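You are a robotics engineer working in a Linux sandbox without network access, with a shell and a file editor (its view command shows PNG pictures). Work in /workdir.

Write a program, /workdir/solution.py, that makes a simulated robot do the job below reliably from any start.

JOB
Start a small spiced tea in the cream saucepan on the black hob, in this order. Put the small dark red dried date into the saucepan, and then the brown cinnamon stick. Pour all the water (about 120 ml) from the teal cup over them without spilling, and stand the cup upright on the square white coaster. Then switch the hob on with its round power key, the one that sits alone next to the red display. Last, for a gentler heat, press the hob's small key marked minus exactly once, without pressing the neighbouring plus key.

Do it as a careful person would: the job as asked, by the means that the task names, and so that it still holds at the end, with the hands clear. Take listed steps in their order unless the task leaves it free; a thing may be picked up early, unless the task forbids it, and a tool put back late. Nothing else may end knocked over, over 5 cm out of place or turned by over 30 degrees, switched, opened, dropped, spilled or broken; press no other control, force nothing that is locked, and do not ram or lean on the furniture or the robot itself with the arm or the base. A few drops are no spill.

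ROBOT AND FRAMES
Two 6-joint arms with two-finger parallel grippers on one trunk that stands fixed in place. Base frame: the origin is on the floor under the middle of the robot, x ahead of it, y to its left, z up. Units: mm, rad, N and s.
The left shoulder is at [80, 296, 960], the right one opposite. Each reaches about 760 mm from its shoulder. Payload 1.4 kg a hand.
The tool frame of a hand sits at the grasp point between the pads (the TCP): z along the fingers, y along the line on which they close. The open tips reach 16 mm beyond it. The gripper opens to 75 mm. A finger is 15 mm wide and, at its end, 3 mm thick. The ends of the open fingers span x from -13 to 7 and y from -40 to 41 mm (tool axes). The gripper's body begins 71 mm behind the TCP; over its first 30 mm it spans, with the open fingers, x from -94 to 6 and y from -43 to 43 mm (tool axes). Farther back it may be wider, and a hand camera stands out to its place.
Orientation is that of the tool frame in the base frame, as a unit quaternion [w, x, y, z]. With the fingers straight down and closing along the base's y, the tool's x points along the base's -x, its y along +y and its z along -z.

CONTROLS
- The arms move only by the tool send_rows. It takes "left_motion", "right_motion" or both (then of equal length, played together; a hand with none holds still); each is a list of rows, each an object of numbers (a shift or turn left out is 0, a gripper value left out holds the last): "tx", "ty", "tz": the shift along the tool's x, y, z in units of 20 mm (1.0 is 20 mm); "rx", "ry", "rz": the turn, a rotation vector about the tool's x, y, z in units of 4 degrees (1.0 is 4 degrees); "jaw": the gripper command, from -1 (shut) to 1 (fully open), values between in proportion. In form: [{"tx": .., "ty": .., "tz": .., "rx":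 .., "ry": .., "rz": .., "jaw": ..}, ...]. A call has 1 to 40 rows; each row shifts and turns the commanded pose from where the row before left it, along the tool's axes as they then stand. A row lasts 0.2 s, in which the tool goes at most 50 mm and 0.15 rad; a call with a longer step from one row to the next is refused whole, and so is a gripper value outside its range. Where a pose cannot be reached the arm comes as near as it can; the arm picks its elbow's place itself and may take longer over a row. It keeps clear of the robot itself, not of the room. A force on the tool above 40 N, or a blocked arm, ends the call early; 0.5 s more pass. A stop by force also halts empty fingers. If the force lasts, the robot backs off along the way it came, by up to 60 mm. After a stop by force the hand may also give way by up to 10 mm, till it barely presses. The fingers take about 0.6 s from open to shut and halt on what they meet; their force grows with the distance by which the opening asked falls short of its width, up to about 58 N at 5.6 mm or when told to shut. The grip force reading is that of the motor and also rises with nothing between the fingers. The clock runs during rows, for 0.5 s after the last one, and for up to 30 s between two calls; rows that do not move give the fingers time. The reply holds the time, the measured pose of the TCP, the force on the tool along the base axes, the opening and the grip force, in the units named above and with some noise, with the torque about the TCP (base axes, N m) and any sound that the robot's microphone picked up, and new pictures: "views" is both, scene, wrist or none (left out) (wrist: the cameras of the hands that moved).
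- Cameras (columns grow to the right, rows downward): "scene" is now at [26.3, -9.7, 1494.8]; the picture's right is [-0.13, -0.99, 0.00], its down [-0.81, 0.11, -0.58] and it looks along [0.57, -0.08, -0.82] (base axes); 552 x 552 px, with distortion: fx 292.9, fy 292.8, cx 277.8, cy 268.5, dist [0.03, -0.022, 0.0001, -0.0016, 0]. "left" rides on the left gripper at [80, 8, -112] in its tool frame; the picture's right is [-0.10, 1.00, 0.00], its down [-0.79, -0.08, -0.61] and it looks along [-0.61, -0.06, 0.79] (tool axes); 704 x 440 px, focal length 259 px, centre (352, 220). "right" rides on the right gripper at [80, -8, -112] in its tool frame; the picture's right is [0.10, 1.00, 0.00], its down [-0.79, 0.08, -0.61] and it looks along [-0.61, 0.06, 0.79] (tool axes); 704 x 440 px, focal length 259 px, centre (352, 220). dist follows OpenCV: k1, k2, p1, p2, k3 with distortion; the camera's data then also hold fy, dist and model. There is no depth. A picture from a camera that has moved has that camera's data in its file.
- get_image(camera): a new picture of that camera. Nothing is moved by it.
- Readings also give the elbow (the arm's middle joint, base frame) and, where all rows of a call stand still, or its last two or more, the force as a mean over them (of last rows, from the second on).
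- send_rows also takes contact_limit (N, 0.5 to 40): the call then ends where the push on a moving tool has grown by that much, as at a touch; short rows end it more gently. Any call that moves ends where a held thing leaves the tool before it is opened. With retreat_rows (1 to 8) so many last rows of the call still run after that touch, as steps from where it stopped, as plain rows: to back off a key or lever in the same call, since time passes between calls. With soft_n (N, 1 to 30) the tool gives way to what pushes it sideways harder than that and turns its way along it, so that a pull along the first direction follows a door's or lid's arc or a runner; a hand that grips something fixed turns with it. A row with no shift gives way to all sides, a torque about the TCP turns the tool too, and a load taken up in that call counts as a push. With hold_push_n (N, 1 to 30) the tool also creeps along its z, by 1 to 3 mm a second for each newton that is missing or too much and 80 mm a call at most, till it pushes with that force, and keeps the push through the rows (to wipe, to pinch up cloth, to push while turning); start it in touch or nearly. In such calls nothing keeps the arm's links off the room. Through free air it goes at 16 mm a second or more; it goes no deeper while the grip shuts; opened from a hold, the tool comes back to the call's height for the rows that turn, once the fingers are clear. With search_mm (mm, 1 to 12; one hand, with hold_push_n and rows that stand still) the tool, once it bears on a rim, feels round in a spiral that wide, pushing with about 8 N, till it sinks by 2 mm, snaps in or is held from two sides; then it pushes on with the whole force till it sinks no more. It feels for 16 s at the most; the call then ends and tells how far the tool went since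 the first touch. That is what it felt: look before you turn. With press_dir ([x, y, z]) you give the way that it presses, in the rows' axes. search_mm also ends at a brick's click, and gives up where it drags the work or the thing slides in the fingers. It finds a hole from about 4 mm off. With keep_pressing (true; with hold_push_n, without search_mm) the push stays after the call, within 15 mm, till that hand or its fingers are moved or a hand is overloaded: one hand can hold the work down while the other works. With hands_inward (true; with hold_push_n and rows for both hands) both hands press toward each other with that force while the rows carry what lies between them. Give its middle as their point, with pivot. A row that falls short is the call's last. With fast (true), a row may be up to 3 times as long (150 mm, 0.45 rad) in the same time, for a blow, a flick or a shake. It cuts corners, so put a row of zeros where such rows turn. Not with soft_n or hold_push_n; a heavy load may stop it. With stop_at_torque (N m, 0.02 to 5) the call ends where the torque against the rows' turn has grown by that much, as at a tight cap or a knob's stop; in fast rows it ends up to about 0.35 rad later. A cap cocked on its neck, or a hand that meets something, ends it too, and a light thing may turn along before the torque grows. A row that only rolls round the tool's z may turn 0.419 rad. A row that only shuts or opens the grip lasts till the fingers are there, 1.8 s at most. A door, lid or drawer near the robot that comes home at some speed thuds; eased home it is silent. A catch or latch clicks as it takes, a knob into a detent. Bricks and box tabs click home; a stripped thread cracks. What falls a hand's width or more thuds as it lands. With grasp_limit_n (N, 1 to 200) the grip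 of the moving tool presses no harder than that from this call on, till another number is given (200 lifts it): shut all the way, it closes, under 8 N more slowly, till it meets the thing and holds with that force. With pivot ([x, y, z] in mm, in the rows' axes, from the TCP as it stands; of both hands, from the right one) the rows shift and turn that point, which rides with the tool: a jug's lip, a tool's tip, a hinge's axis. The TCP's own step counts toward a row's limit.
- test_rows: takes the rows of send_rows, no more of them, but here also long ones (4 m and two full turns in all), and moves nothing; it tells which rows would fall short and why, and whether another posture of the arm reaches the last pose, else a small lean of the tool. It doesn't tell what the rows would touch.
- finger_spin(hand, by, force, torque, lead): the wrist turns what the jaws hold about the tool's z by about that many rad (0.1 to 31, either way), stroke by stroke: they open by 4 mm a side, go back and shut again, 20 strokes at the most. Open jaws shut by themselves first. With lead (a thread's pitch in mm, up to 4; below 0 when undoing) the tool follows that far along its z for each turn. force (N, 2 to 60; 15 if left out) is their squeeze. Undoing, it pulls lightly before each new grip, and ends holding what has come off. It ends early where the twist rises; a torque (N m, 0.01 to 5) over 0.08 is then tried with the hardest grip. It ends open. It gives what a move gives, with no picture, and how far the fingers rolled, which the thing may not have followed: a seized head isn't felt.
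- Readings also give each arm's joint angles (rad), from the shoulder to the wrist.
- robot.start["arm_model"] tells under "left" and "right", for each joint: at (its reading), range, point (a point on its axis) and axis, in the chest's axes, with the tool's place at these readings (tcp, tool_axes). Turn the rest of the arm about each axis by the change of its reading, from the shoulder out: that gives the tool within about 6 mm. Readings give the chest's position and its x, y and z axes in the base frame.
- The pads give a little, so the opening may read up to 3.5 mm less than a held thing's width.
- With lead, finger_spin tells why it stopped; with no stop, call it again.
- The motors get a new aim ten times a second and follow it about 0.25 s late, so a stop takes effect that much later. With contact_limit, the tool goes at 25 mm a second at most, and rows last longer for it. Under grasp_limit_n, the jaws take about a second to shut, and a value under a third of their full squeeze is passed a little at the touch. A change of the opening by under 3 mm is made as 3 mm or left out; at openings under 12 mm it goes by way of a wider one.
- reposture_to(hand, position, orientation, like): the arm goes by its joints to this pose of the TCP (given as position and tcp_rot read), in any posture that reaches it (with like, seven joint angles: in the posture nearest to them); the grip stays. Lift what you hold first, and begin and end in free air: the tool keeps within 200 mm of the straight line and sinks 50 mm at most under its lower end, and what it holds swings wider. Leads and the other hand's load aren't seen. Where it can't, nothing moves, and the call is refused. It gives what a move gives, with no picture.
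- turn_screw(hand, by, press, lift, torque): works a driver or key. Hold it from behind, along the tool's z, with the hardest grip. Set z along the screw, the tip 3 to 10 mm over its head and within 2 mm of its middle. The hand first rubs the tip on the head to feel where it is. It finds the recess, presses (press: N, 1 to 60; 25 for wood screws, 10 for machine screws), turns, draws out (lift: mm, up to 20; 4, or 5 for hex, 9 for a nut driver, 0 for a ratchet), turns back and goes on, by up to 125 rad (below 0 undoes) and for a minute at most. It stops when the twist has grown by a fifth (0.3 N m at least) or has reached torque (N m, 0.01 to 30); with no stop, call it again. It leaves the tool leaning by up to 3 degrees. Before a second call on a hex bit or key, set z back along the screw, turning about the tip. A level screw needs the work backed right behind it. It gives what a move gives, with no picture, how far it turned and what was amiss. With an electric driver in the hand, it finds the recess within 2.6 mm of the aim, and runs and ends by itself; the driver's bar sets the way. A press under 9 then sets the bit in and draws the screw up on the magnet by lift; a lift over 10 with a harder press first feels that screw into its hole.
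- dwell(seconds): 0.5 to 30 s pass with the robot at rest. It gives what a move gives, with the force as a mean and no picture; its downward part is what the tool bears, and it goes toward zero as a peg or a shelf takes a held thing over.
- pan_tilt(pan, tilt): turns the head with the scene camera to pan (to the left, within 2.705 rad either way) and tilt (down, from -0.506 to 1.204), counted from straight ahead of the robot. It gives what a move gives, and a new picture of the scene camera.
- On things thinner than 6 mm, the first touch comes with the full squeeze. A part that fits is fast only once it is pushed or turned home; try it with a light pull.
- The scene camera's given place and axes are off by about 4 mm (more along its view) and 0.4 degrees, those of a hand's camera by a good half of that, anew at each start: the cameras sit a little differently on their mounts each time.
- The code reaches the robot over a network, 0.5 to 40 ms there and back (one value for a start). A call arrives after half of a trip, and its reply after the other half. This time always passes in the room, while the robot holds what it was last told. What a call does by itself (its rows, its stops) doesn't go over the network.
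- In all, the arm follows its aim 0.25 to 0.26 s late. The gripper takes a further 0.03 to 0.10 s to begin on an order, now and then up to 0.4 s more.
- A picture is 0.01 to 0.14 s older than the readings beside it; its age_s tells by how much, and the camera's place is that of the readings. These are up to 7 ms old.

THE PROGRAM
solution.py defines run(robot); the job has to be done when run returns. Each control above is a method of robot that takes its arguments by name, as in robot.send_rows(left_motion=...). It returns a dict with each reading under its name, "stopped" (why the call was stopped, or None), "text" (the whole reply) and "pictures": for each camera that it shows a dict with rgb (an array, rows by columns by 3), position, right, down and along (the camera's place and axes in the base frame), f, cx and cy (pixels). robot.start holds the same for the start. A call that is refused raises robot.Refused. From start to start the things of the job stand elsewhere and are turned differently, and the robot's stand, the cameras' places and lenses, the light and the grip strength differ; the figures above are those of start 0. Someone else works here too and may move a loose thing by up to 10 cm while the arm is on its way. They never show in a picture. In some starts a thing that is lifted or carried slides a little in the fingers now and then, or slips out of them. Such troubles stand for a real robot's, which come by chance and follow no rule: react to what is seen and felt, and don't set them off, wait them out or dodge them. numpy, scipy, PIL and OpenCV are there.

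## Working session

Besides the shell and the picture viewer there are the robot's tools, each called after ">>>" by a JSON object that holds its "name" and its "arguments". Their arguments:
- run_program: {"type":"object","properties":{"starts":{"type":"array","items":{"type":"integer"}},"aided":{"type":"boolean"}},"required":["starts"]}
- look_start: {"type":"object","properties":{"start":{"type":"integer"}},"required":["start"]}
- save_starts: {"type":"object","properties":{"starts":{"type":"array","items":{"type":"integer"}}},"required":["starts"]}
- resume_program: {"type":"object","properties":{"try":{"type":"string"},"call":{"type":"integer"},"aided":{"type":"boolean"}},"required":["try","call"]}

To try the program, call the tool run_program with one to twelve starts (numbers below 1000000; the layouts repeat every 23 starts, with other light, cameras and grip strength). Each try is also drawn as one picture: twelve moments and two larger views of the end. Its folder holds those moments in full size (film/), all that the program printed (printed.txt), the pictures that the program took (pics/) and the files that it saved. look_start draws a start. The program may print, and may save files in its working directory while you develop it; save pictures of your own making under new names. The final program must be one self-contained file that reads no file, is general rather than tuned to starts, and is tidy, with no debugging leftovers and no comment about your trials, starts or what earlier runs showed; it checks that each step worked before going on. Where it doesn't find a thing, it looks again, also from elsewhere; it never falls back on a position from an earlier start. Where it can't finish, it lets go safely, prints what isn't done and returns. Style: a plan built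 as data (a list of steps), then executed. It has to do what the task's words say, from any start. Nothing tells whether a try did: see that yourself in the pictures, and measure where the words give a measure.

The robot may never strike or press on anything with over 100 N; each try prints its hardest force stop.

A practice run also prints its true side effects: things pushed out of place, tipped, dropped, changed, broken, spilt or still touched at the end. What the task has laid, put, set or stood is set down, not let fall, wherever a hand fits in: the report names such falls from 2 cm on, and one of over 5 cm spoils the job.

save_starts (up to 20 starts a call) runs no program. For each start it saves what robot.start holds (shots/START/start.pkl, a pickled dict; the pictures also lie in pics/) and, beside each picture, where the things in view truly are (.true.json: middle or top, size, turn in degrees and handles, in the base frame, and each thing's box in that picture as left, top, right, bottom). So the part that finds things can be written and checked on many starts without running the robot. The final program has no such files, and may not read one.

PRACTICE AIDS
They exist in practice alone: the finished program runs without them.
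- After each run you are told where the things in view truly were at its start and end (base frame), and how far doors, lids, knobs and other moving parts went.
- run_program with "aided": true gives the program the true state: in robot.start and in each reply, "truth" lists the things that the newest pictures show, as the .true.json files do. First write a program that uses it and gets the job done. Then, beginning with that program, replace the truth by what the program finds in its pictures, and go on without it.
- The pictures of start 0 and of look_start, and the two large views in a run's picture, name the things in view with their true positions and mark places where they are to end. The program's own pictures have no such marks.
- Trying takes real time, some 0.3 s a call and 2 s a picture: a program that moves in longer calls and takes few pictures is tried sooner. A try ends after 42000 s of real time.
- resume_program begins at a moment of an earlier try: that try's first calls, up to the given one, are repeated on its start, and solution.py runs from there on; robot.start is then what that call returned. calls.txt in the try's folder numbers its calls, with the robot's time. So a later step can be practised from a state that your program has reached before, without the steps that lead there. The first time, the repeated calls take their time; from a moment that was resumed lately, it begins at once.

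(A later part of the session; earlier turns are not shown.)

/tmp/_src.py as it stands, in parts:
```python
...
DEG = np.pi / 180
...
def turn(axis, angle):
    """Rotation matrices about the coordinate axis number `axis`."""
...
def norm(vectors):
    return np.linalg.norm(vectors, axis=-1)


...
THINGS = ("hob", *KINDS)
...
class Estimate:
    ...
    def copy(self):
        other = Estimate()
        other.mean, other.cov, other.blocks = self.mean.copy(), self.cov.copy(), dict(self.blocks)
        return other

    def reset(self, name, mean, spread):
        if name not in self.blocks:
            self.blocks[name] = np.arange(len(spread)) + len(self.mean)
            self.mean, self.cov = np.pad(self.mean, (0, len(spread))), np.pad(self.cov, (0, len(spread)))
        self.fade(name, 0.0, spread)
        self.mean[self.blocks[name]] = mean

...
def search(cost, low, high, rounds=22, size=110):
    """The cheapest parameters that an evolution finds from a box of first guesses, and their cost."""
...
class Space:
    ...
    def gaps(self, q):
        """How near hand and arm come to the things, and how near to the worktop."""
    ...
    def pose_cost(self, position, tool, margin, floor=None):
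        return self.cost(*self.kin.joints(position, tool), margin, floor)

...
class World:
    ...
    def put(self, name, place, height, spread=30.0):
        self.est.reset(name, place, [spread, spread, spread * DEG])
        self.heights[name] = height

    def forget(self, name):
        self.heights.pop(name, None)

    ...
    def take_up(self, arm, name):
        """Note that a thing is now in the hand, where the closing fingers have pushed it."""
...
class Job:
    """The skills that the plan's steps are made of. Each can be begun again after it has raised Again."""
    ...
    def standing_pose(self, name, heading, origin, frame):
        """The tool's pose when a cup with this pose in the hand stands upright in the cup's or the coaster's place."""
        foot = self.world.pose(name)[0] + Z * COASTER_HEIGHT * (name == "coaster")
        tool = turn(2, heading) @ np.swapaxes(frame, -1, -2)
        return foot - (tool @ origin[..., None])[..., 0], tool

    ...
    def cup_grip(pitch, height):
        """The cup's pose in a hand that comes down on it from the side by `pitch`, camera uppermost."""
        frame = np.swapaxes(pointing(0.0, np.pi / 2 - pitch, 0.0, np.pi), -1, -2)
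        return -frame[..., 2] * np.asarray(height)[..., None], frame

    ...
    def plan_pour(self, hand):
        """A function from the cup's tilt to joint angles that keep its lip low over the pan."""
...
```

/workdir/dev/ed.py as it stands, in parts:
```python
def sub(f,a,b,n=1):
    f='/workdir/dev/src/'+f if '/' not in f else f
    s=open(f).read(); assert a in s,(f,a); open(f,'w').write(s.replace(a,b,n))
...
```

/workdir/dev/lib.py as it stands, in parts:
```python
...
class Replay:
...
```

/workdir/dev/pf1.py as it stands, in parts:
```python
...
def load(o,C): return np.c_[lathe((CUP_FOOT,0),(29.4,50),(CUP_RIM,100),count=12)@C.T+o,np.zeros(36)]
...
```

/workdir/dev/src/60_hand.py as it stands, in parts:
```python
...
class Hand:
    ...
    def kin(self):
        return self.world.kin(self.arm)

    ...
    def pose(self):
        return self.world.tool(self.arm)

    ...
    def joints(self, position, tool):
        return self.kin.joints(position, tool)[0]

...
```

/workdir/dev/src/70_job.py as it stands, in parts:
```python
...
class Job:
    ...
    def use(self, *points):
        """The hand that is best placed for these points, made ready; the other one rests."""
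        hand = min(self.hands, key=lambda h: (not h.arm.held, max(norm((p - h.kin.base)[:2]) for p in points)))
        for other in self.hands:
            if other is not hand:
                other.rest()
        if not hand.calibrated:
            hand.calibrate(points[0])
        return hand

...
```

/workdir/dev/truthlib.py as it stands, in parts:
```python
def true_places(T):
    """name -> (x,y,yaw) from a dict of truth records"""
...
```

```bash
cd /workdir; cat dev/src/30_see.py; cat dev/hooks.py dev/lib.py dev/build.sh dev/lg.sh dev/tr.sh
```

```text
# ---------------------------------------------------------------- pictures

class Camera:
    """A pinhole camera; the columns of `axes` are its right, down and along."""

    def __init__(self, position, axes, focal, centre):
        self.position, self.axes, self.focal, self.centre = position, axes, focal, centre

    def depth(self, points):
        return (points - self.position) @ self.axes[:, 2]

    def project(self, points):
        local = (points - self.position) @ self.axes
        return local[..., :2] / np.maximum(local[..., 2:], 5) * self.focal + self.centre

    def on_level(self, pixels, z):
        """Where the rays through pixels meet the height z; far off for rays that never do."""
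        flat = (np.asarray(pixels, float) - self.centre) / self.focal
        rays = flat @ self.axes[:, :2].T + self.axes[:, 2]
        return self.position + rays * (z - self.position[2]) / np.minimum(rays[..., 2:], -1e-3)


@dataclass
class Patch:
    """A part of a picture that has a thing's colour."""
    outline: np.ndarray     # convex
    worktop: float          # the share of the pixels round it that show the worktop
    whole: bool             # whether the robot hides none of it

    @property
    def size(self):
        return np.sqrt(cv2.contourArea(self.outline))


class Picture:
    """One undistorted picture, its colours divided by the beige of the worktop and walls."""

    def __init__(self, data):
        focal, centre = np.array([data["f"], data.get("fy", data["f"])]), np.array([data["cx"], data["cy"]]) - 0.5
        rgb = np.ascontiguousarray(data["rgb"])
        if data.get("dist") is not None:
            lens = np.array([[focal[0], 0, centre[0]], [0, focal[1], centre[1]], [0, 0, 1]])
            rgb = cv2.undistort(rgb, lens, np.array(data["dist"], float))
        axes = Rotation.from_matrix(np.array([data["right"], data["down"], data["along"]]).T).as_matrix()
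        self.stated = Camera(np.array(data["position"], float), axes, focal, centre)
        image = cv2.GaussianBlur(rgb.astype(np.float32), (0, 0), 0.7)
        r, g, b = sample = image[::3, ::3].reshape(-1, 3).T + 1
        beige = (g > 90) & (r < 248) & (abs(np.log(r / g) - 0.06) < 0.12) & (abs(np.log(g / b) - 0.12) < 0.14)
        white = np.median(sample[:, beige], axis=1) if beige.sum() > 200 else np.array([170.0, 160.0, 142.0])
        self.image = image / white.astype(np.float32)
        self.size = np.array(image.shape[1::-1])
        self.border = hull(corners((0, self.size[0] - 1), (0, self.size[1] - 1), (0,))[:, :2])
        self.scores = {}

    def score(self, kind):
        if kind.colour not in self.scores:
            self.scores[kind.colour] = kind.colour(*self.image.transpose(2, 0, 1)).astype(np.float32)
        return self.scores[kind.colour]

    def blank(self):
        return np.zeros(self.image.shape[:2], np.uint8)

    def patches(self, kind, hidden):
        """The patches of a thing's colour, each alone and also joined with its smaller neighbours."""
        mask = ((self.score(kind) > kind.level) & (hidden == 0)).astype(np.uint8)
        count, labels, stats, _ = cv2.connectedComponentsWithStats(cv2.morphologyEx(mask, cv2.MORPH_OPEN, disc(1)))
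        found = []
        for label in np.flatnonzero(stats[1:, 4] >= 8) + 1:
            left, top, width, height, _ = stats[label]
            window = np.s_[max(top - 8, 0):top + height + 8, max(left - 8, 0):left + width + 8]
            patch = (labels[window] == label).astype(np.uint8)
            near, covered = cv2.dilate(patch, disc(3)) > 0, hidden[window] > 0
            r, g, b = self.image[window][(cv2.dilate(patch, disc(6)) > 0) & ~near & ~covered].T
            worktop = (g > 0.5) & (abs(r - g) < 0.13 * g) & (b > 0.85 * g)
            pixels = hull(np.argwhere(patch)[:, ::-1] + (window[1].start, window[0].start))
            found.append(Patch(hull(np.vstack(pixels[:, None] + circle(0.5 + kind.fringe, 0, 8)[:, :2])),
                               worktop.sum() / max(len(worktop), 1), not (near & covered).any()))
        middles, sizes = np.array([middle(p.outline) for p in found]), np.array([p.size for p in found])
        for patch, at in zip(found[:], middles):
            group = np.flatnonzero((norm(middles - at) < 1.3 * patch.size) & (sizes <= patch.size))
            if len(group) > 1:
                found.append(Patch(hull(np.vstack([found[i].outline for i in group])), patch.worktop,
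                                   all(found[i].whole for i in group)))
        return found

    def silhouette(self, camera, points):
        """The part of a convex shape's outline that lies in the picture, or None."""
        area, part = cv2.intersectConvexConvex(hull(camera.project(points)), self.border)
        return hull(part[:, 0]) if area > 5 else None

    def edges(self, kind, pixels, normals, reach, hidden):
        """How far along each outward normal the thing's colour ends; NaN where no clear edge shows."""
        steps = np.arange(-reach - 3, reach + 3.1, 0.5)
        places = pixels[:, None] + normals[:, None] * steps[:, None]
        drop = -gaussian_filter1d(sample_at(self.score(kind), places, np.nan), 2.0, axis=1, order=1, mode="nearest") * 8
        drop = np.nan_to_num(drop) * (sample_at(hidden, places) == 0)
        best = (drop * np.exp(-0.5 * (steps / reach) ** 2))[:, 6:-6].argmax(axis=1) + 6
        rows = np.arange(len(pixels))
        for _ in range(2):
            best = best + np.stack([drop[rows, best + shift] for shift in (-1, 0, 1)]).argmax(axis=0) - 1
        before, peak, after = (drop[rows, best + shift] for shift in (-1, 0, 1))
        offset = steps[best] + 0.25 * (before - after) / np.minimum(before - 2 * peak + after, -1e-6)
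        return np.where((peak > 0.55 * kind.level) & (peak >= before) & (peak >= after), offset + kind.fringe, np.nan)

    def top_view(self, camera, centre, frame, half, step):
        """The picture resampled on a level patch round `centre`, whose axes are those of `frame`."""
        xs, ys = np.meshgrid(*(np.arange(-h, h + step / 2, step) for h in half))
        pixels = camera.project(centre + np.dstack([xs, ys, 0 * xs]) @ frame.T)
        return cv2.remap(self.image, pixels.astype(np.float32), None, cv2.INTER_LINEAR)

    def ring(self, camera, centre, reach):
        """The pixel at the middle of the light round key that lies within `reach` of `centre`, or None."""
        step, half = 0.5, KEY_RADIUS + 6
        blur = max(0.7, 0.5 * camera.depth(centre) / camera.focal[0])
        view = np.log(self.top_view(camera, centre, np.eye(3), (half + reach,) * 2, step)[..., 1:].mean(axis=2) + 0.15)
        slopes = np.dstack([gaussian_filter(view, blur / step, order=order) for order in ((0, 1), (1, 0))])
        slopes /= np.hypot(norm(slopes), 0.025 / blur)[..., None]
        offsets = np.dstack(np.meshgrid(*[np.arange(-half, half + step / 2, step)] * 2))
        radius = norm(offsets)[..., None] + 1e-6
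        band = np.exp(-0.5 * ((radius - KEY_RADIUS - 1.3 * blur) / blur) ** 2)
        match = cv2.matchTemplate(slopes, (-offsets / radius * band / band.sum()).astype(np.float32), cv2.TM_CCORR)
        _, best, _, at = cv2.minMaxLoc(match)
        shift = np.array(at) * step - reach
        return camera.project(centre + np.r_[shift, 0]) if best > 0.55 and abs(shift).max() < reach - step else None


def differ(first, second):
    """Whether two views of the display both show a digit, and not the same one."""
    likeness = cv2.matchTemplate(first, second[12:-12, 12:-12], cv2.TM_CCOEFF_NORMED).max()
    return min(first.max(), second.max()) > GLOW.level and likeness < 0.85


def disc(radius):
    return cv2.getStructuringElement(cv2.MORPH_ELLIPSE, (2 * radius + 1,) * 2)


def sample_at(image, pixels, outside=0.0):
    return map_coordinates(image, [pixels[..., 1], pixels[..., 0]], order=1, cval=outside, output=float)


def hull(pixels):
    return cv2.convexHull(np.clip(pixels, -5000, 5000).astype(np.float32))[:, 0]


def paint(mask, pixels):
    """Fill the convex hull of the pixels."""
    cv2.fillConvexPoly(mask, hull(pixels).round().astype(np.int32), 1)
    return mask


def middle(polygon):
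    moments = cv2.moments(polygon)
    return np.array([moments["m10"], moments["m01"]]) / moments["m00"] if moments["m00"] else polygon.mean(axis=0)


def long_axis(polygon):
    moments = cv2.moments(hull(polygon - polygon.mean(axis=0)))
    return 0.5 * np.arctan2(2 * moments["mu11"], moments["mu20"] - moments["mu02"])


def overlap(patch, shape):
    """The common area of two convex polygons, as a share of their union and as a share of the first."""
    if shape is None:
        return 0.0, 0.0
    areas = max(cv2.contourArea(patch), 1e-6), cv2.contourArea(shape)
    common = min(max(cv2.intersectConvexConvex(patch, shape)[0], 0), *areas)
    return common / (sum(areas) - common), common / areas[0]


def outline(camera, points, count):
    """Evenly spaced places on the outline of a convex shape: weights that mix its points, and outward normals."""
    pixels = camera.project(points)
    behind = cv2.convexHull(pixels.astype(np.float32), returnPoints=False)[:, 0]
    ahead = np.roll(behind, -1)
    sides = pixels[ahead] - pixels[behind]
    ends = np.cumsum(norm(sides))
    at = (np.arange(count) + 0.5) / count * ends[-1]
    side = np.searchsorted(ends, at)
    part = 1 - (ends[side] - at) / norm(sides[side])
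    depth = np.maximum(camera.depth(points), 5)
    near, far = (1 - part) / depth[behind[side]], part / depth[ahead[side]]
    weights = np.zeros((count, len(points)))
    weights[np.arange(count), behind[side]] = near / (near + far)
    weights[np.arange(count), ahead[side]] = far / (near + far)
    return weights, sides[side][:, ::-1] * (1, -1) / norm(sides[side])[:, None]


# ---------------------------------------------------------------- estimate

@dataclass
class Sighting:
    """Points of one thing that were seen at pixels, each measured along one direction of the picture."""
    name: str
    points: np.ndarray      # in the thing's own frame
    pixels: np.ndarray
    normals: np.ndarray
    noise: float            # of each point alone, in pixels
    shift: float = 0.3      # of all of them together
    swell: float = 0.0      # of the outline's thickness
    key: str = ""           # the key of the hob that it shows

    @classmethod
    def of_spot(cls, name, point, pixel, noise, key=""):
        return cls(name, np.array([point] * 2), np.array([pixel] * 2), np.eye(2), noise, 0.0, 0.0, key)


class Estimate:
    """A Gaussian over named blocks of numbers, refined by a robust iterated Kalman step."""

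    def __init__(self):
        self.mean, self.cov, self.blocks = np.zeros(0), np.zeros((0, 0)), {}

    def __getitem__(self, name):
        return self.mean[self.blocks[name]]

    def __contains__(self, name):
        return name in self.blocks

    def copy(self):
        other = Estimate()
        other.mean, other.cov, other.blocks = self.mean.copy(), self.cov.copy(), dict(self.blocks)
        return other

    def reset(self, name, mean, spread):
        if name not in self.blocks:
            self.blocks[name] = np.arange(len(spread)) + len(self.mean)
            self.mean, self.cov = np.pad(self.mean, (0, len(spread))), np.pad(self.cov, (0, len(spread)))
        self.fade(name, 0.0, spread)
        self.mean[self.blocks[name]] = mean

    def fade(self, name, keep, spread):
        """Forget all but the part `keep` of a block that varies about zero by `spread`."""
        block = self.blocks[name]
        self.mean[block] *= keep
        self.cov[block] *= keep
        self.cov[:, block] *= keep
        self.loosen(name, np.sqrt(1 - keep ** 2) * np.asarray(spread))

    def loosen(self, name, spread):
        self.cov[self.blocks[name], self.blocks[name]] += np.square(spread)

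    def refined(self, names, misses, noise, shared, guess):
        """The estimate near `guess` that also explains `misses(estimate)`, which depend on the named blocks."""
        new, used = guess.copy(), np.concatenate([self.blocks[name] for name in names])
        steps = 1e-3 * np.sqrt(self.cov[used, used]) + 1e-9
        trust = None
        for _ in range(6):
            miss, slope = misses(new), np.zeros((len(noise), len(self.mean)))
            for index, step in zip(used, steps):
                new.mean[index] += step
                slope[:, index] = (misses(new) - miss) / step
                new.mean[index] -= step
            expected = slope @ self.cov @ slope.T + shared
            if trust is None:
                trust = 1 / (1 + miss ** 2 / (expected.diagonal() + noise ** 2) / 4) ** 2
            for _ in range(3):
                inverse = np.linalg.inv(expected + np.diag(noise ** 2 / trust))
                pull = inverse @ (slope @ (new.mean - self.mean) - miss)
                trust = 1 / (1 + (noise / trust * pull / 2) ** 2)
            before, new.mean = new.mean, self.mean + self.cov @ slope.T @ pull
            if abs(slope @ (new.mean - before)).max() < 0.2:
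                break
        new.cov = self.cov - self.cov @ slope.T @ inverse @ slope @ self.cov
        new.cov = (new.cov + new.cov.T) / 2
        return new




# ================= DEV HOOKS
import time as _t, sys as _s, traceback as _tb, pickle as _pk
_T={}; _L=open('log.txt','w'); _N=[0]; _F=open('looks.pkl','wb')
def log(*a): print(*a,file=_L,flush=True)
def _who(k=2):
    f=_s._getframe(k); out=[]
    while f and len(out)<4:
        if f.f_code.co_name not in('<lambda>','_send','_look','send','follow','_go','_search','_fol'): out.append(f.f_code.co_name)
        f=f.f_back
    return '<'.join(out[:3])
def _overlay(view,scale=1):
    w=view.world; im=np.ascontiguousarray(np.clip(view.picture.image*[170,160,142],0,255).astype(np.uint8)[...,::-1]); cam=view.camera()
    e=cv2.morphologyEx(view.robot_mask,cv2.MORPH_GRADIENT,np.ones((2,2),np.uint8)); im[e>0]=(200,0,200); f=lambda p:np.round(p*8).astype(np.int32)
    for n in w.heights:
        P=w.placed(n,KINDS[n].shape if n in KINDS else corners((-145,145),(-175,175),(48,)))
        if cam.depth(P).min()>10: cv2.polylines(im,[f(hull(cam.project(P)))],True,(0,255,0) if n in w.seen else (0,0,255),1,cv2.LINE_AA,3)
    return im
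_look0=World.look
def _look(w,*src):
    a=src[-1] if src else None; b=w.tool(a)[0] if a else None; t=_t.process_time()
    snap=dict(est=(w.est.mean.copy(),w.est.cov.copy(),dict(w.est.blocks)),heights=dict(w.heights),arm=a and a.name,arms=[dict(q=x.q,way=x.way,seen_at=x.seen_at,held=x.held and vars(x.held)) for x in w.arms])
    v=_look0(w,*src); r=w.arms[0].reply; rr=dict(r); rr['pictures']={k:dict(p,rgb=cv2.imencode('.png',np.ascontiguousarray(p['rgb']))[1]) for k,p in r['pictures'].items()}; snap['reply']=rr; _pk.dump(snap,_F); _F.flush()
    pass; _T.update({t['name']:t for t in r.get('truth',[])}); _N[0]+=1
    cv2.imwrite('v%02d.jpg'%_N[0],_overlay(v))
    c=_T.get('tooth mug')
    if c and w.holder('cup'): o,F=w.pose('cup'); log('      cup true',c['centre'],'tilt',c.get('tilt'),'est',(o+F[:,2]*50).round(),'tilt %.0f'%np.degrees(np.arccos(F[2,2])))
    held=''.join(' %s slip %s'%(x.held.name,np.round(w.est[x.held.name+' slip']/[1,1,1,DEG,DEG,DEG]).astype(int)) for x in w.arms if x.held)
    log('LOOK%02d'%_N[0],a.name[0] if a else 's',_who(),report(w,_T,THINGS) if _T else sorted(w.seen),('shift %s'%(w.tool(a)[0]-b).round(1)) if a else '',held)
    return v
World.look=_look
_send0=Arm.send
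def _send(a,rows,**o):
    st=_send0(a,rows,**o); r=a.reply; _T.update({t['name']:t for t in r.get('truth',[])})
    extra=[l for l in r['text'].split('\n') if 'sound' in l.lower() or 'heard' in l.lower()]
    log('  %5.1f'%r['time_s'],a.name[0],_who(),len(rows),o or '',np.round(r[a.name+'_position']).astype(int),'w%.1f g%.0f'%(a.opening,r[a.name+'_grip_force']),'F',np.round(r[a.name+'_ft_force']).astype(int),st or '',*extra)
    return st
Arm.send=_send
_go0=Hand.go
def _go(h,path,*a,**k):
    _go0(h,path,*a,**k); p,R=h.pose; p1,R1=h.kin.pose(path[-1]); log('      at',p.round().astype(int),'off',(p-p1).round(1),'%.1fdeg'%np.degrees(norm(rotation_vector(R.T@R1))),'gap %.0f/%.0f'%tuple(h.space().gaps(h.q)),'q',h.q.round(2))
Hand.go=_go
_search0=search
def search(*a,**k):
    t=_t.process_time(); x,c=_search0(*a,**k); log('    search',_who(),'cost %.1f'%c,np.round(x,2) if len(x)<9 else '','%.1fs'%(_t.process_time()-t)); return x,c
_run0=run
def run(robot):
    _pk.dump(robot.start,open('start.pkl','wb'))
    try: _run0(robot)
    except Exception: _tb.print_exc(limit=-4)
    print('cpu %.0f s, looks %d'%(_t.process_time(),_N[0]))
import sys,json,pickle,time,types,glob,os,numpy as np
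open('/tmp/_src.py','w').write('\n\n\n'.join(open(f).read().strip('\n') for f in sorted(glob.glob('/workdir/dev/src/*.py')))+'\n')
exec(compile(open('/tmp/_src.py').read(),'/tmp/_src.py','exec'),globals())
exec(open('/workdir/dev/truthlib.py').read())
class Replay:
    def __init__(s,start): s.start=start; s.reply=start
    def send_rows(s,**k): return s.reply
def overlay(view,scale=1):
    w=view.world; im=np.ascontiguousarray(np.clip(view.picture.image*[170,160,142],0,255).astype(np.uint8)[...,::-1]); cam=view.camera()
    im[view.robot_mask>0]=im[view.robot_mask>0]//2+np.uint8([60,0,60])
    im=cv2.resize(im,None,fx=scale,fy=scale,interpolation=cv2.INTER_CUBIC); f=lambda p:np.round(((p+.5)*scale-.5)*8).astype(np.int32)
    for n in w.heights:
        P=w.placed(n,KINDS[n].shape if n in KINDS else corners((-145,145),(-175,175),(48,)))
        if cam.depth(P).min()>10: cv2.polylines(im,[f(hull(cam.project(P)))],True,(0,255,0) if n in w.seen else (0,0,255),1,cv2.LINE_AA,3)
    for s in view.edge_sightings(w.est,3):
        for p in s.pixels: cv2.circle(im,f(p).tolist(),10,(255,0,255),-1,cv2.LINE_AA,3)
    return im

def snaps(run):
    f=open(f'/workdir/runs/{run}/looks.pkl','rb'); out=[]
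    while True:
        try: out.append(pickle.load(f))
        except EOFError: return out
def restore(run,n,S=None):
    """job as it was just before look n (1-based); robot replays that look"""
    s=(S or snaps(run))[n-1]; rob=Replay(pickle.load(open(f'/workdir/runs/{run}/start.pkl','rb'))); job=Job(rob); w=job.world
    w.est.mean,w.est.cov,w.est.blocks=(s['est'][0].copy(),s['est'][1].copy(),dict(s['est'][2])); w.heights=dict(s['heights'])
    for a,d in zip(w.arms,s['arms']):
        a.q,a.way,a.seen_at=d['q'],d['way'],d['seen_at']; a.goal=a.aim=a.q; a.held=d['held'] and Held(**d['held']); a.opening=s['reply'][a.name+'_gripper_width']
    r=dict(s['reply']); r['pictures']={k:dict(p,rgb=cv2.imdecode(p['rgb'],1)) for k,p in r['pictures'].items()}; rob.reply=r
    job.arm=next((a for a in w.arms if a.name==s['arm']),None); job.truth={t['name']:t for t in r.get('truth',[])}
    return job
#!/bin/sh
# build.sh [dev [extra.py]]
cd /workdir
python3 - "$@" <<'P'
import sys,glob
s='\n\n\n'.join(open(f).read().strip('\n') for f in sorted(glob.glob('dev/src/*.py')))+'\n'
s=s.replace('\n\n\n    # ----','\n\n    # ----')
if len(sys.argv)>1:
    s+=open('dev/truthlib.py').read()+open('dev/hooks.py').read()+''.join(open(f).read() for f in sys.argv[2:])
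open('solution.py','w').write(s)
P
python3 -c "import ast;ast.parse(open('solution.py').read())" && wc -l solution.py
#!/bin/sh
# lg.sh run from to
sed -n "$2,$3p" /workdir/runs/$1/log.txt | sed -e 's/<carry_out//; s/<run//; s/<put_in_pan//; s/look<sees<//; s/go<creep</creep</; s/go<travel</travel</; s/  */ /g' | cut -c1-${4:-170}
#!/bin/sh
# tr.sh run [before] [max]: log lines before each retry
grep -B${2:-5} -m${3:-9} "take_stock" /workdir/runs/$1/log.txt | sed -E -e 's/<carry_out//; s/<run//; s/<put_in_pan//; s/look<sees<//; s/go<creep</creep</; s/go<travel</travel</; s/ +/ /g; s/(LOOK[0-9]+ . [a-z_<]+) .*(pan\??) [^ ]+ (hob\??) [^ ]+/\1 \2 \3/' | cut -c1-140
```

```bash
cd /workdir; cat dev/pf3.py; cat dev/truthlib.py; cat dev/ed.py; for r in 015_start2 015_start4 015_start5 015_start6 015_start7 015_start16; do echo == $r; grep -n -E "search (best<plan<|best<plan_pour|best<plan_standing)" runs/$r/log.txt | cut -c1-130; done
```

```text
from lib import *
job=restore('012_start0',10); w=job.world; hand=job.hands[0]; o,F=w.pose('hob'); job.FEASIBLE=1e9
import lib
last={}
s0=lib.search
def s1(*a): r=s0(*a); last['r']=r; return r
lib.search=s1
def trial(name,x,y,yaw,tag=''):
    p=o+F@[x,y,0]; w.put(name,np.r_[p[:2],w.est['hob'][2]+np.radians(yaw)],w.support(name,lambda h:p)); t=time.time()
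    post=job.plan_pinch(hand,name); sp=hand.space(opening=job.OPENINGS[name],without=(name,'hob') if w.heights[name]>10 else (name,))
    g=[float(sp.gaps(post(d))[0]) for d in (0,25,55,90)]
    print(name,x,y,yaw,tag,'cost %.0f'%last['r'][1],last['r'][0].round(2),np.round(g),'%.1fs'%(time.time()-t))
np.set_printoptions(suppress=True)
print('cup',((w.pose('cup')[0]-o)@F).round())
for a in [(-165,40,0),(-156,-60,90),(-156,-60,0),(-156,-120,45),(-110,-50,30),(-50,-67,0),(-200,-10,0),(-245,-18,0)]: trial('date',*a)
w.forget('date')
for a in [(-152,-100,90),(-165,-80,60),(-181,-80,0),(-105,-50,-35),(-50,-62,0)]: trial('stick',*a)
w.forget('cup'); 
for a in [(-152,40,90),(-181,40,0)]: trial('stick',*a,'nocup')
w.forget('stick')
for a in [(-165,40,0),(-156,40,90),(-156,100,90)]: trial('date',*a,'nocup')
def true_places(T):
    """name -> (x,y,yaw) from a dict of truth records"""
    P={}; r=np.radians
    for n,k,dy in(('date','dried jujube',90),('stick','cinnamon quill',90),('cup','tooth mug',0),('coaster','blank coaster',0)):
        if k in T: P[n]=np.r_[T[k]['centre'][:2],r(T[k]['yaw']+dy)]
    for n,k,d in(('pan','saucepan',-75.5),('kettle','kettle base',0),('jug','water jug',-29)):
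        if k in T: y=r(T[k]['yaw']); P[n]=np.r_[np.array(T[k]['centre'][:2])+d*np.array([np.cos(y),np.sin(y)]),y]
    if 'hob minus key' in T and 'hob plus key' in T:
        a,b=(np.array(T[k]['centre'][:2]) for k in('hob minus key','hob plus key')); y=np.round(np.arctan2(*(b-a)[::-1])/r(5))*r(5)
        P['hob']=np.r_[a-turn(2,y)[:2,:2]@[-100,-140],y]
    return P
def report(w,T,names=None):
    out=['z%+.1f'%(w.level-740)]
    for n,p in true_places(T).items():
        if names and n not in names or w.holder(n): continue
        if n not in w.heights: out.append(n+':NONE'); continue
        d=w.est[n]-p; per=KINDS[n].period if n in KINDS else 2*np.pi
        out.append('%s%s %.0f,%.0f'%(n[:3],'' if n in w.seen else '?',d[0],d[1])+('/%.0f'%np.degrees((d[2]+per/2)%per-per/2) if per else ''))
    return ' '.join(out)
def sub(f,a,b,n=1):
    f='/workdir/dev/src/'+f if '/' not in f else f
    s=open(f).read(); assert a in s,(f,a); open(f,'w').write(s.replace(a,b,n))
def between(f,a,b,new):
    f='/workdir/dev/src/'+f if '/' not in f else f
    s=open(f).read(); i=s.index(a); j=s.index(b,i+1) if b else len(s); open(f,'w').write(s[:i]+new+s[j:])
== 015_start2
114:    search best<plan<close_in cost 0.0 [ 0.8   0.87  0.84 55.  ] 0.7s
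132:    search best<plan_pour<close_in cost 35.8  2.1s
146:    search best<plan_standing<close_in cost 2.9 [0.75] 0.1s
== 015_start4
108:    search best<plan<close_in cost 0.0 [ 1.01  1.18  0.84 55.  ] 0.7s
125:    search best<plan_pour<close_in cost 29.2  2.3s
140:    search best<plan_standing<close_in cost 3.7 [0.67] 0.2s
== 015_start5
97:    search best<plan<close_in cost 0.0 [ 0.99  1.36  0.84 55.  ] 0.6s
116:    search best<plan_pour<close_in cost 42.6  2.3s
121:    search best<plan_pour<close_in cost 20.3  2.2s
136:    search best<plan_standing<close_in cost 3.6 [0.27] 0.2s
== 015_start6
123:    search best<plan<close_in cost 0.0 [ 0.82 -2.38  0.84 55.01] 0.6s
141:    search best<plan_pour<close_in cost 20.2  2.3s
156:    search best<plan_standing<close_in cost 3.0 [0.82] 0.2s
== 015_start7
98:    search best<plan<close_in cost 0.0 [ 1.1   1.09  0.84 55.  ] 0.7s
116:    search best<plan_pour<close_in cost 32.5  2.6s
133:    search best<plan_pour<close_in cost 38.3  2.4s
138:    search best<plan_pour<close_in cost 40.8  2.3s
143:    search best<plan_pour<close_in cost 14.3  2.2s
158:    search best<plan_standing<close_in cost 6.9 [0.31] 0.1s
== 015_start16
99:    search best<plan<close_in cost 0.0 [ 0.84  0.48  0.84 55.  ] 0.6s
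118:    search best<plan_pour<close_in cost 105.9  2.4s
121:    search best<plan_pour<close_in cost 169.5  2.3s
124:    search best<plan_pour<close_in cost 98.1  2.1s
127:    search best<plan_pour<close_in cost 99.0  2.1s
130:    search best<plan_pour<close_in cost 75.3  2.1s
145:    search best<plan_standing<close_in cost 2.9 [0.62] 0.1s
```

```bash
cd /workdir; ls shots/0 shots/0/pics; cat >> dev/lib.py <<'E'

def ideal(start):
    """a job whose world is the truth of a saved start, with no arm errors"""
    st=pickle.load(open(f'/workdir/shots/{start}/start.pkl','rb')); job=Job(Replay(st)); w=job.world; T={}
    for f in glob.glob(f'/workdir/shots/{start}/**/*.true.json',recursive=True):
        d=json.load(open(f)); T.update({t['name']:t for t in (d if isinstance(d,list) else d['things'])})
    w.est.reset('level',740,[1]); P=true_places(T); job.P=P
    for a in w.arms:
        for part in w.ARM_ERRORS: w.est.mean[w.est.blocks[a.name+' '+part]]=0
    for n in THINGS:
        if n in P: w.put(n,P[n],48.0 if n=='pan' else 0.0)
    return job
E
cat > dev/t16.py <<'E'
from lib import *
np.set_printoptions(suppress=True,linewidth=150)
for s in range(23):
    job=ideal(s); w=job.world
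    if len(w.heights)<6:
        job=ideal(s+23) if s+23<40 else job; w=job.world
    print(s,len(w.heights),*['%s %s'%(n[:3],w.est[n][:2].round().astype(int)) for n in w.heights], 'yaw %.0f'%np.degrees(w.est['hob'][2]) if 'hob' in w.heights else '')
E
cd dev; python3 t16.py
```

```text
shots/0:
pics
start.pkl

shots/0/pics:
000_left.json
000_left.png
000_left.true.json
000_right.json
000_right.png
000_right.true.json
000_scene.json
000_scene.png
000_scene.true.json
0 6 hob [665 -29] pan [658  35] cup [507 161] coa [314 132] dat [444 195] sti [430  51] yaw -45
1 6 hob [665 -29] pan [658  35] cup [511 209] coa [269 160] dat [463  91] sti [420  -1] yaw -45
2 6 hob [700 -64] pan [693   0] cup [590 161] coa [371  67] dat [496  32] sti [441   7] yaw -45
3 6 hob [665 -29] pan [658  35] cup [483 163] coa [308 125] dat [532  86] sti [373  53] yaw -45
4 6 hob [700 -64] pan [693   0] cup [537 170] coa [327 167] dat [429  13] sti [361  28] yaw -45
5 6 hob [700   7] pan [693  71] cup [514 233] coa [317 187] dat [543 100] sti [424   8] yaw -45
6 6 hob [665 -29] pan [658  35] cup [491 209] coa [314 120] dat [389  18] sti [453  57] yaw -45
7 6 hob [665  42] pan [658 106] cup [523 293] coa [451 204] dat [442 116] sti [387  71] yaw -45
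8 6 hob [630   7] pan [623  71] cup [437 266] coa [291 239] dat [352 155] sti [308  90] yaw -45
9 6 hob [665 -29] pan [658  35] cup [561 182] coa [426 120] dat [511  85] sti [323  60] yaw -45
10 6 hob [665 -29] pan [658  35] cup [481 231] coa [350  63] dat [460 114] sti [469  30] yaw -45
11 6 hob [700 -64] pan [693   0] cup [585 168] coa [368 115] dat [501 133] sti [421 -29] yaw -45
12 6 hob [665 -29] pan [658  35] cup [508 172] coa [301 221] dat [412  67] sti [481  49] yaw -45
13 6 hob [665 -29] pan [658  35] cup [561 194] coa [303 224] dat [409  51] sti [491 123] yaw -45
14 6 hob [665 -29] pan [658  35] cup [515 187] coa [327 192] dat [465  70] sti [373  25] yaw -45
15 6 hob [700   7] pan [693  71] cup [518 198] coa [321 216] dat [460  17] sti [461 109] yaw -45
16 6 hob [736 -29] pan [729  35] cup [523 146] coa [389 100] dat [516  52] sti [462  28] yaw -45
17 6 hob [ 400 -440] pan [ 440 -390] cup [ 378 -159] coa [230 -10] dat [ 361 -256] sti [ 234 -116] yaw -90
18 6 hob [665 -29] pan [658  35] cup [501 238] coa [317 157] dat [419 176] sti [427  65] yaw -45
19 6 hob [700   7] pan [693  71] cup [560 222] coa [402  93] dat [521 118] sti [465  30] yaw -45
20 6 hob [700   7] pan [693  71] cup [540 256] coa [319 207] dat [483 194] sti [387 129] yaw -45
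21 6 hob [665  42] pan [658 106] cup [533 283] coa [356 181] dat [461 236] sti [459  98] yaw -45
22 6 hob [665 -29] pan [658  35] cup [544 199] coa [269 194] dat [518  91] sti [457 128] yaw -45
```

```bash
cd /workdir/dev; cat > t17.py <<'E'
from lib import *
import lib
np.set_printoptions(suppress=True,linewidth=170,precision=2)
def grasp(job,hand,lo,hi):
    space=hand.space(without=("cup",),opening=75)
    def cost(x):
        total=25*abs(x[:,1]-48*DEG)+0.2*abs(x[:,2]-55)
        position,tool=job.standing_pose('cup',x[:,0],*job.cup_grip(x[:,1],x[:,2]))
        for back in (0,95): total+=space.pose_cost(position-back*tool[...,2],tool,20,12)
        return total
    x,c=search(cost,(lo,35*DEG,45),(hi,60*DEG,68),14,60)
    return x,c,hand.joints(*job.standing_pose('cup',x[0],*job.cup_grip(x[1],x[2])))
if __name__=='__main__':
  for s in range(23):
    job=ideal(s); w=job.world; w.forget('date'); w.forget('stick')
    hand=min(job.hands,key=lambda h:max(norm((w.pose(n)[0]-h.kin.base)[:2]) for n in('cup','coaster','pan')))
    b=np.arctan2(*(w.pose('cup')[0]-hand.kin.base)[1::-1]); out=[]
    for lo,hi in((b,b+np.pi),(b-np.pi,b)):
        x,c,q=grasp(job,hand,lo,hi); out.append('%.0f rel %.2f q %s'%(c,x[0]-b,q))
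    print(s,hand.arm.name[0],'D %.0f'%norm((w.pose('pan')[0]-hand.kin.base)[:2]),' | '.join(out))
E
python3 t17.py
```

```text
0 l D 654 0 rel 1.16 q [ 0.61  0.91  1.58  0.56  2.3  -1.71] | 38 rel -1.08 q [0.05 0.79 1.63 0.59 1.06 1.84]
1 l D 654 0 rel 1.14 q [ 0.51  0.88  1.65  0.51  2.3  -1.73] | 536 rel -1.19 q [-0.07  0.82  1.56  0.69  1.05  1.71]
2 l D 700 0 rel 1.07 q [ 0.51  1.11  1.18  0.64  2.28 -1.89] | 800 rel -1.21 q [-0.01  1.25  0.89  0.92  0.84  1.69]
3 l D 654 0 rel 1.14 q [ 0.64  0.84  1.73  0.48  2.3  -1.71] | 175 rel -1.31 q [0.04 0.83 1.53 0.78 1.05 1.55]
4 r D 700 2261 rel 0.91 q [0.56 1.6  0.24 0.81 0.79 2.22] | 2350 rel -0.92 q [ 0.99  1.61  0.24  0.79  2.36 -2.22]
5 l D 673 0 rel 1.16 q [ 0.46  0.88  1.64  0.53  2.3  -1.7 ] | 583 rel -1.42 q [-0.12  0.95  1.31  0.95  1.05  1.44]
6 l D 654 0 rel 1.22 q [ 0.54  0.88  1.65  0.6   2.3  -1.59] | 648 rel -1.46 q [-0.07  0.91  1.39  0.93  1.05  1.38]
7 l D 628 0 rel 1.03 q [ 0.32  0.83  1.76  0.35  2.28 -1.88] | 632 rel -1.25 q [-0.25  0.87  1.48  0.77  1.05  1.63]
8 l D 607 0 rel 1.17 q [ 0.48  0.71  2.01  0.42  2.3  -1.58] | 756 rel -1.77 q [-0.21  0.91  1.45  1.07  1.07  1.  ]
9 l D 654 7 rel 0.95 q [ 0.5   0.92  1.58  0.35  2.25 -2.03] | 789 rel -0.95 q [-0.03  0.94  1.58  0.32  0.89  2.03]
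10 l D 654 0 rel 1.50 q [ 0.49  1.02  1.36  0.99  2.27 -1.23] | 766 rel -1.63 q [-0.12  1.01  1.28  1.06  1.04  1.17]
11 l D 700 0 rel 1.06 q [ 0.51  1.07  1.25  0.6   2.28 -1.9 ] | 800 rel -1.17 q [-0.02  1.17  1.06  0.79  0.85  1.76]
12 l D 654 0 rel 1.27 q [ 0.59  0.98  1.45  0.73  2.3  -1.56] | 154 rel -1.09 q [0.02 0.79 1.63 0.6  1.06 1.82]
13 l D 654 0 rel 1.04 q [ 0.48  0.96  1.48  0.47  2.27 -1.91] | 800 rel -1.18 q [-0.07  1.06  1.27  0.72  0.84  1.71]
14 l D 654 0 rel 1.31 q [ 0.55  1.02  1.36  0.81  2.3  -1.5 ] | 309 rel -1.07 q [-0.01  0.79  1.63  0.59  1.06  1.85]
15 l D 673 0 rel 1.05 q [ 0.52  0.85  1.71  0.39  2.28 -1.85] | 165 rel -1.27 q [-0.04  0.89  1.43  0.8   1.05  1.62]
16 l D 719 0 rel 1.15 q [ 0.62  0.96  1.48  0.58  2.3  -1.74] | 67 rel -1.47 q [0.07 1.1  1.01 1.11 1.05 1.4 ]
17 r D 391 7 rel 1.42 q [0.07 0.63 1.94 0.68 1.06 1.35] | 0 rel -1.27 q [ 0.84  0.69  2.03  0.53  2.3  -1.41]
18 l D 654 0 rel 1.17 q [ 0.47  0.86  1.7   0.52  2.3  -1.67] | 800 rel -1.26 q [-0.19  0.91  1.57  0.67  0.84  1.54]
19 l D 673 0 rel 1.13 q [ 0.44  1.01  1.39  0.61  2.29 -1.77] | 245 rel -1.03 q [-0.08  0.88  1.45  0.64  1.07  1.92]
20 l D 673 0 rel 1.17 q [ 0.39  0.96  1.48  0.61  2.3  -1.7 ] | 691 rel -1.46 q [-0.16  1.07  1.07  1.08  1.05  1.4 ]
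21 l D 628 0 rel 1.08 q [ 0.34  0.88  1.65  0.45  2.29 -1.82] | 584 rel -1.09 q [-0.22  0.81  1.59  0.62  1.06  1.83]
22 l D 654 0 rel 1.16 q [ 0.5   0.99  1.42  0.63  2.3  -1.72] | 588 rel -0.94 q [-0.02  0.84  1.62  0.46  1.09  2.03]
```

```bash
cd /workdir/dev; python3 - <<'E'
from ed import *
sub('70_job.py','''        hand = min(self.hands, key=lambda h: (not h.arm.held, max(norm((p - h.kin.base)[:2]) for p in points)))''','''        hand = min(self.hands, key=lambda h: (not h.arm.held, sum(norm((p - h.kin.base)[:2]) ** 8 for p in points)))''')
E
cat > t18.py <<'E'
from t17 import *
def holding(s,pitch=None,height=None):
    job=ideal(s); w=job.world; w.forget('date'); w.forget('stick')
    hand=min(job.hands,key=lambda h:sum(norm((w.pose(n)[0]-h.kin.base)[:2])**8 for n in('cup','coaster','pan')))
    x,c,q=grasp(job,hand,-3.5,3.5)
    if pitch: x[1]=pitch*DEG
    if height: x[2]=height
    p,R=job.standing_pose('cup',x[0],*job.cup_grip(x[1],x[2]))
    hand.arm.q=hand.joints(p,R); hand.arm.opening=62; w.take_up(hand.arm,'cup'); hand.arm.q=hand.joints(p+50*Z,R)
    return job,hand
if __name__=='__main__':
  last={}
  s0=lib.search
  def s1(cost,lo,hi,rounds=22,size=110):
      rs=[s0(cost,lo,hi,90,200) for _ in range(3)]; rs.sort(key=lambda r:r[1]); last['r']=rs; return rs[0]
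  for s in map(int,sys.argv[1:]):
    job,hand=holding(s); job.FEASIBLE=1e9; lib.search=s1; f=job.plan_pour(hand); lib.search=s0
    b=np.arctan2(*(job.world.pose('pan')[0]-hand.kin.base)[1::-1])
    print(s,hand.q)
    for x,c in last['r']:
        y=x.copy(); y[:3]=y[:3]@turn(2,b); y[5:8]=y[5:8]@turn(2,b); y[3]=(y[3]-b+np.pi)%(2*np.pi)-np.pi; y[4]=(y[4]+np.pi)%(2*np.pi)-np.pi; print('  %.1f'%c,y)
    for t in job.TILTS[[0,2,4,5]]: print('     ',f(t),'%.0f'%hand.space().gaps(f(t))[0])
E
(python3 t18.py 0 16 > /tmp/a.txt &  python3 t18.py 2 17 > /tmp/b.txt; wait); cat /tmp/a.txt /tmp/b.txt
```

```text
0 [ 0.61  0.81  1.55  0.71  2.3  -1.69]
  35.5 [-44.51 -29.82  66.91  -2.27   2.72  72.2   54.85 -44.39   0.05  -0.49]
  35.5 [-41.19 -35.28  76.05  -1.98   2.5   58.62  69.24 -55.45   0.2   -0.39]
  35.7 [-37.54 -33.94  64.9   -2.21   2.69  56.73  57.23 -41.5    0.26  -0.61]
      [0.24 1.16 0.59 0.83 1.16 1.82] 17
      [0.28 1.1  0.67 0.57 1.47 1.44] 16
      [0.36 0.99 0.98 0.08 1.83 1.04] 39
      [ 0.41  0.99  1.11 -0.23  2.01  0.8 ] 16
16 [ 0.62  0.81  1.53  0.63  2.29 -1.81]
  41.9 [-78.98 -45.75  65.43   1.8    2.29  74.62  54.55 -46.86  -0.01   0.16]
  42.3 [-79.2  -43.92  61.39   1.77   2.32  83.36  33.95 -25.71   0.2   -0.14]
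  42.8 [-78.71 -43.74  59.93   1.76   2.33  82.58  35.92 -19.46   0.16  -0.05]
      [ 0.64  1.18  0.53  0.85  1.8  -2.03] 16
      [ 0.49  1.13  0.62  0.63  1.32 -1.78] 19
      [ 0.33  1.16  0.7   0.25  0.86 -1.39] 40
      [ 0.26  1.26  0.68 -0.07  0.67 -1.07] 17
2 [ 0.52  1.04  1.1   0.82  2.28 -1.84]
  19.8 [-61.43   1.35  86.62   2.24   2.19 102.95 -26.65 -67.16   0.16   0.14]
  20.5 [-60.37  -0.91  87.52   2.33   2.1   96.11 -31.54 -68.88  -0.22   0.39]
  44.2 [-55.09 -10.55  73.11  -2.23  -1.38  83.97  28.59 -41.    -0.17  -0.15]
      [ 0.65  1.17  0.57  0.72  1.93 -2.01] 17
      [ 0.61  1.2   0.63  0.31  1.73 -1.66] 18
      [ 0.58  1.28  0.71 -0.23  1.63 -1.29] 34
      [ 0.57  1.41  0.61 -0.46  1.63 -1.1 ] 17
17 [ 0.84  0.55  2.01  0.7   2.3  -1.4 ]
  12.6 [  7.64  18.48  98.13  -1.96   0.62  -0.66   0.46 -79.98   0.01  -0.78]
  12.7 [  9.26  18.02  98.62  -2.05   0.65  -1.77   0.31 -80.26   0.09  -0.77]
  14.1 [ -6.11  -0.23  87.01  -2.77   1.3   31.93   6.61 -64.84  -0.15  -1.04]
      [ 0.18  0.34  1.74  0.76  1.97 -1.48] 20
      [-0.01  0.24  1.78  0.66  1.46 -1.23] 28
      [-0.3   0.24  1.87  0.54  0.8  -1.12] 52
      [-0.44  0.35  1.87  0.56  0.45 -1.17] 16
```

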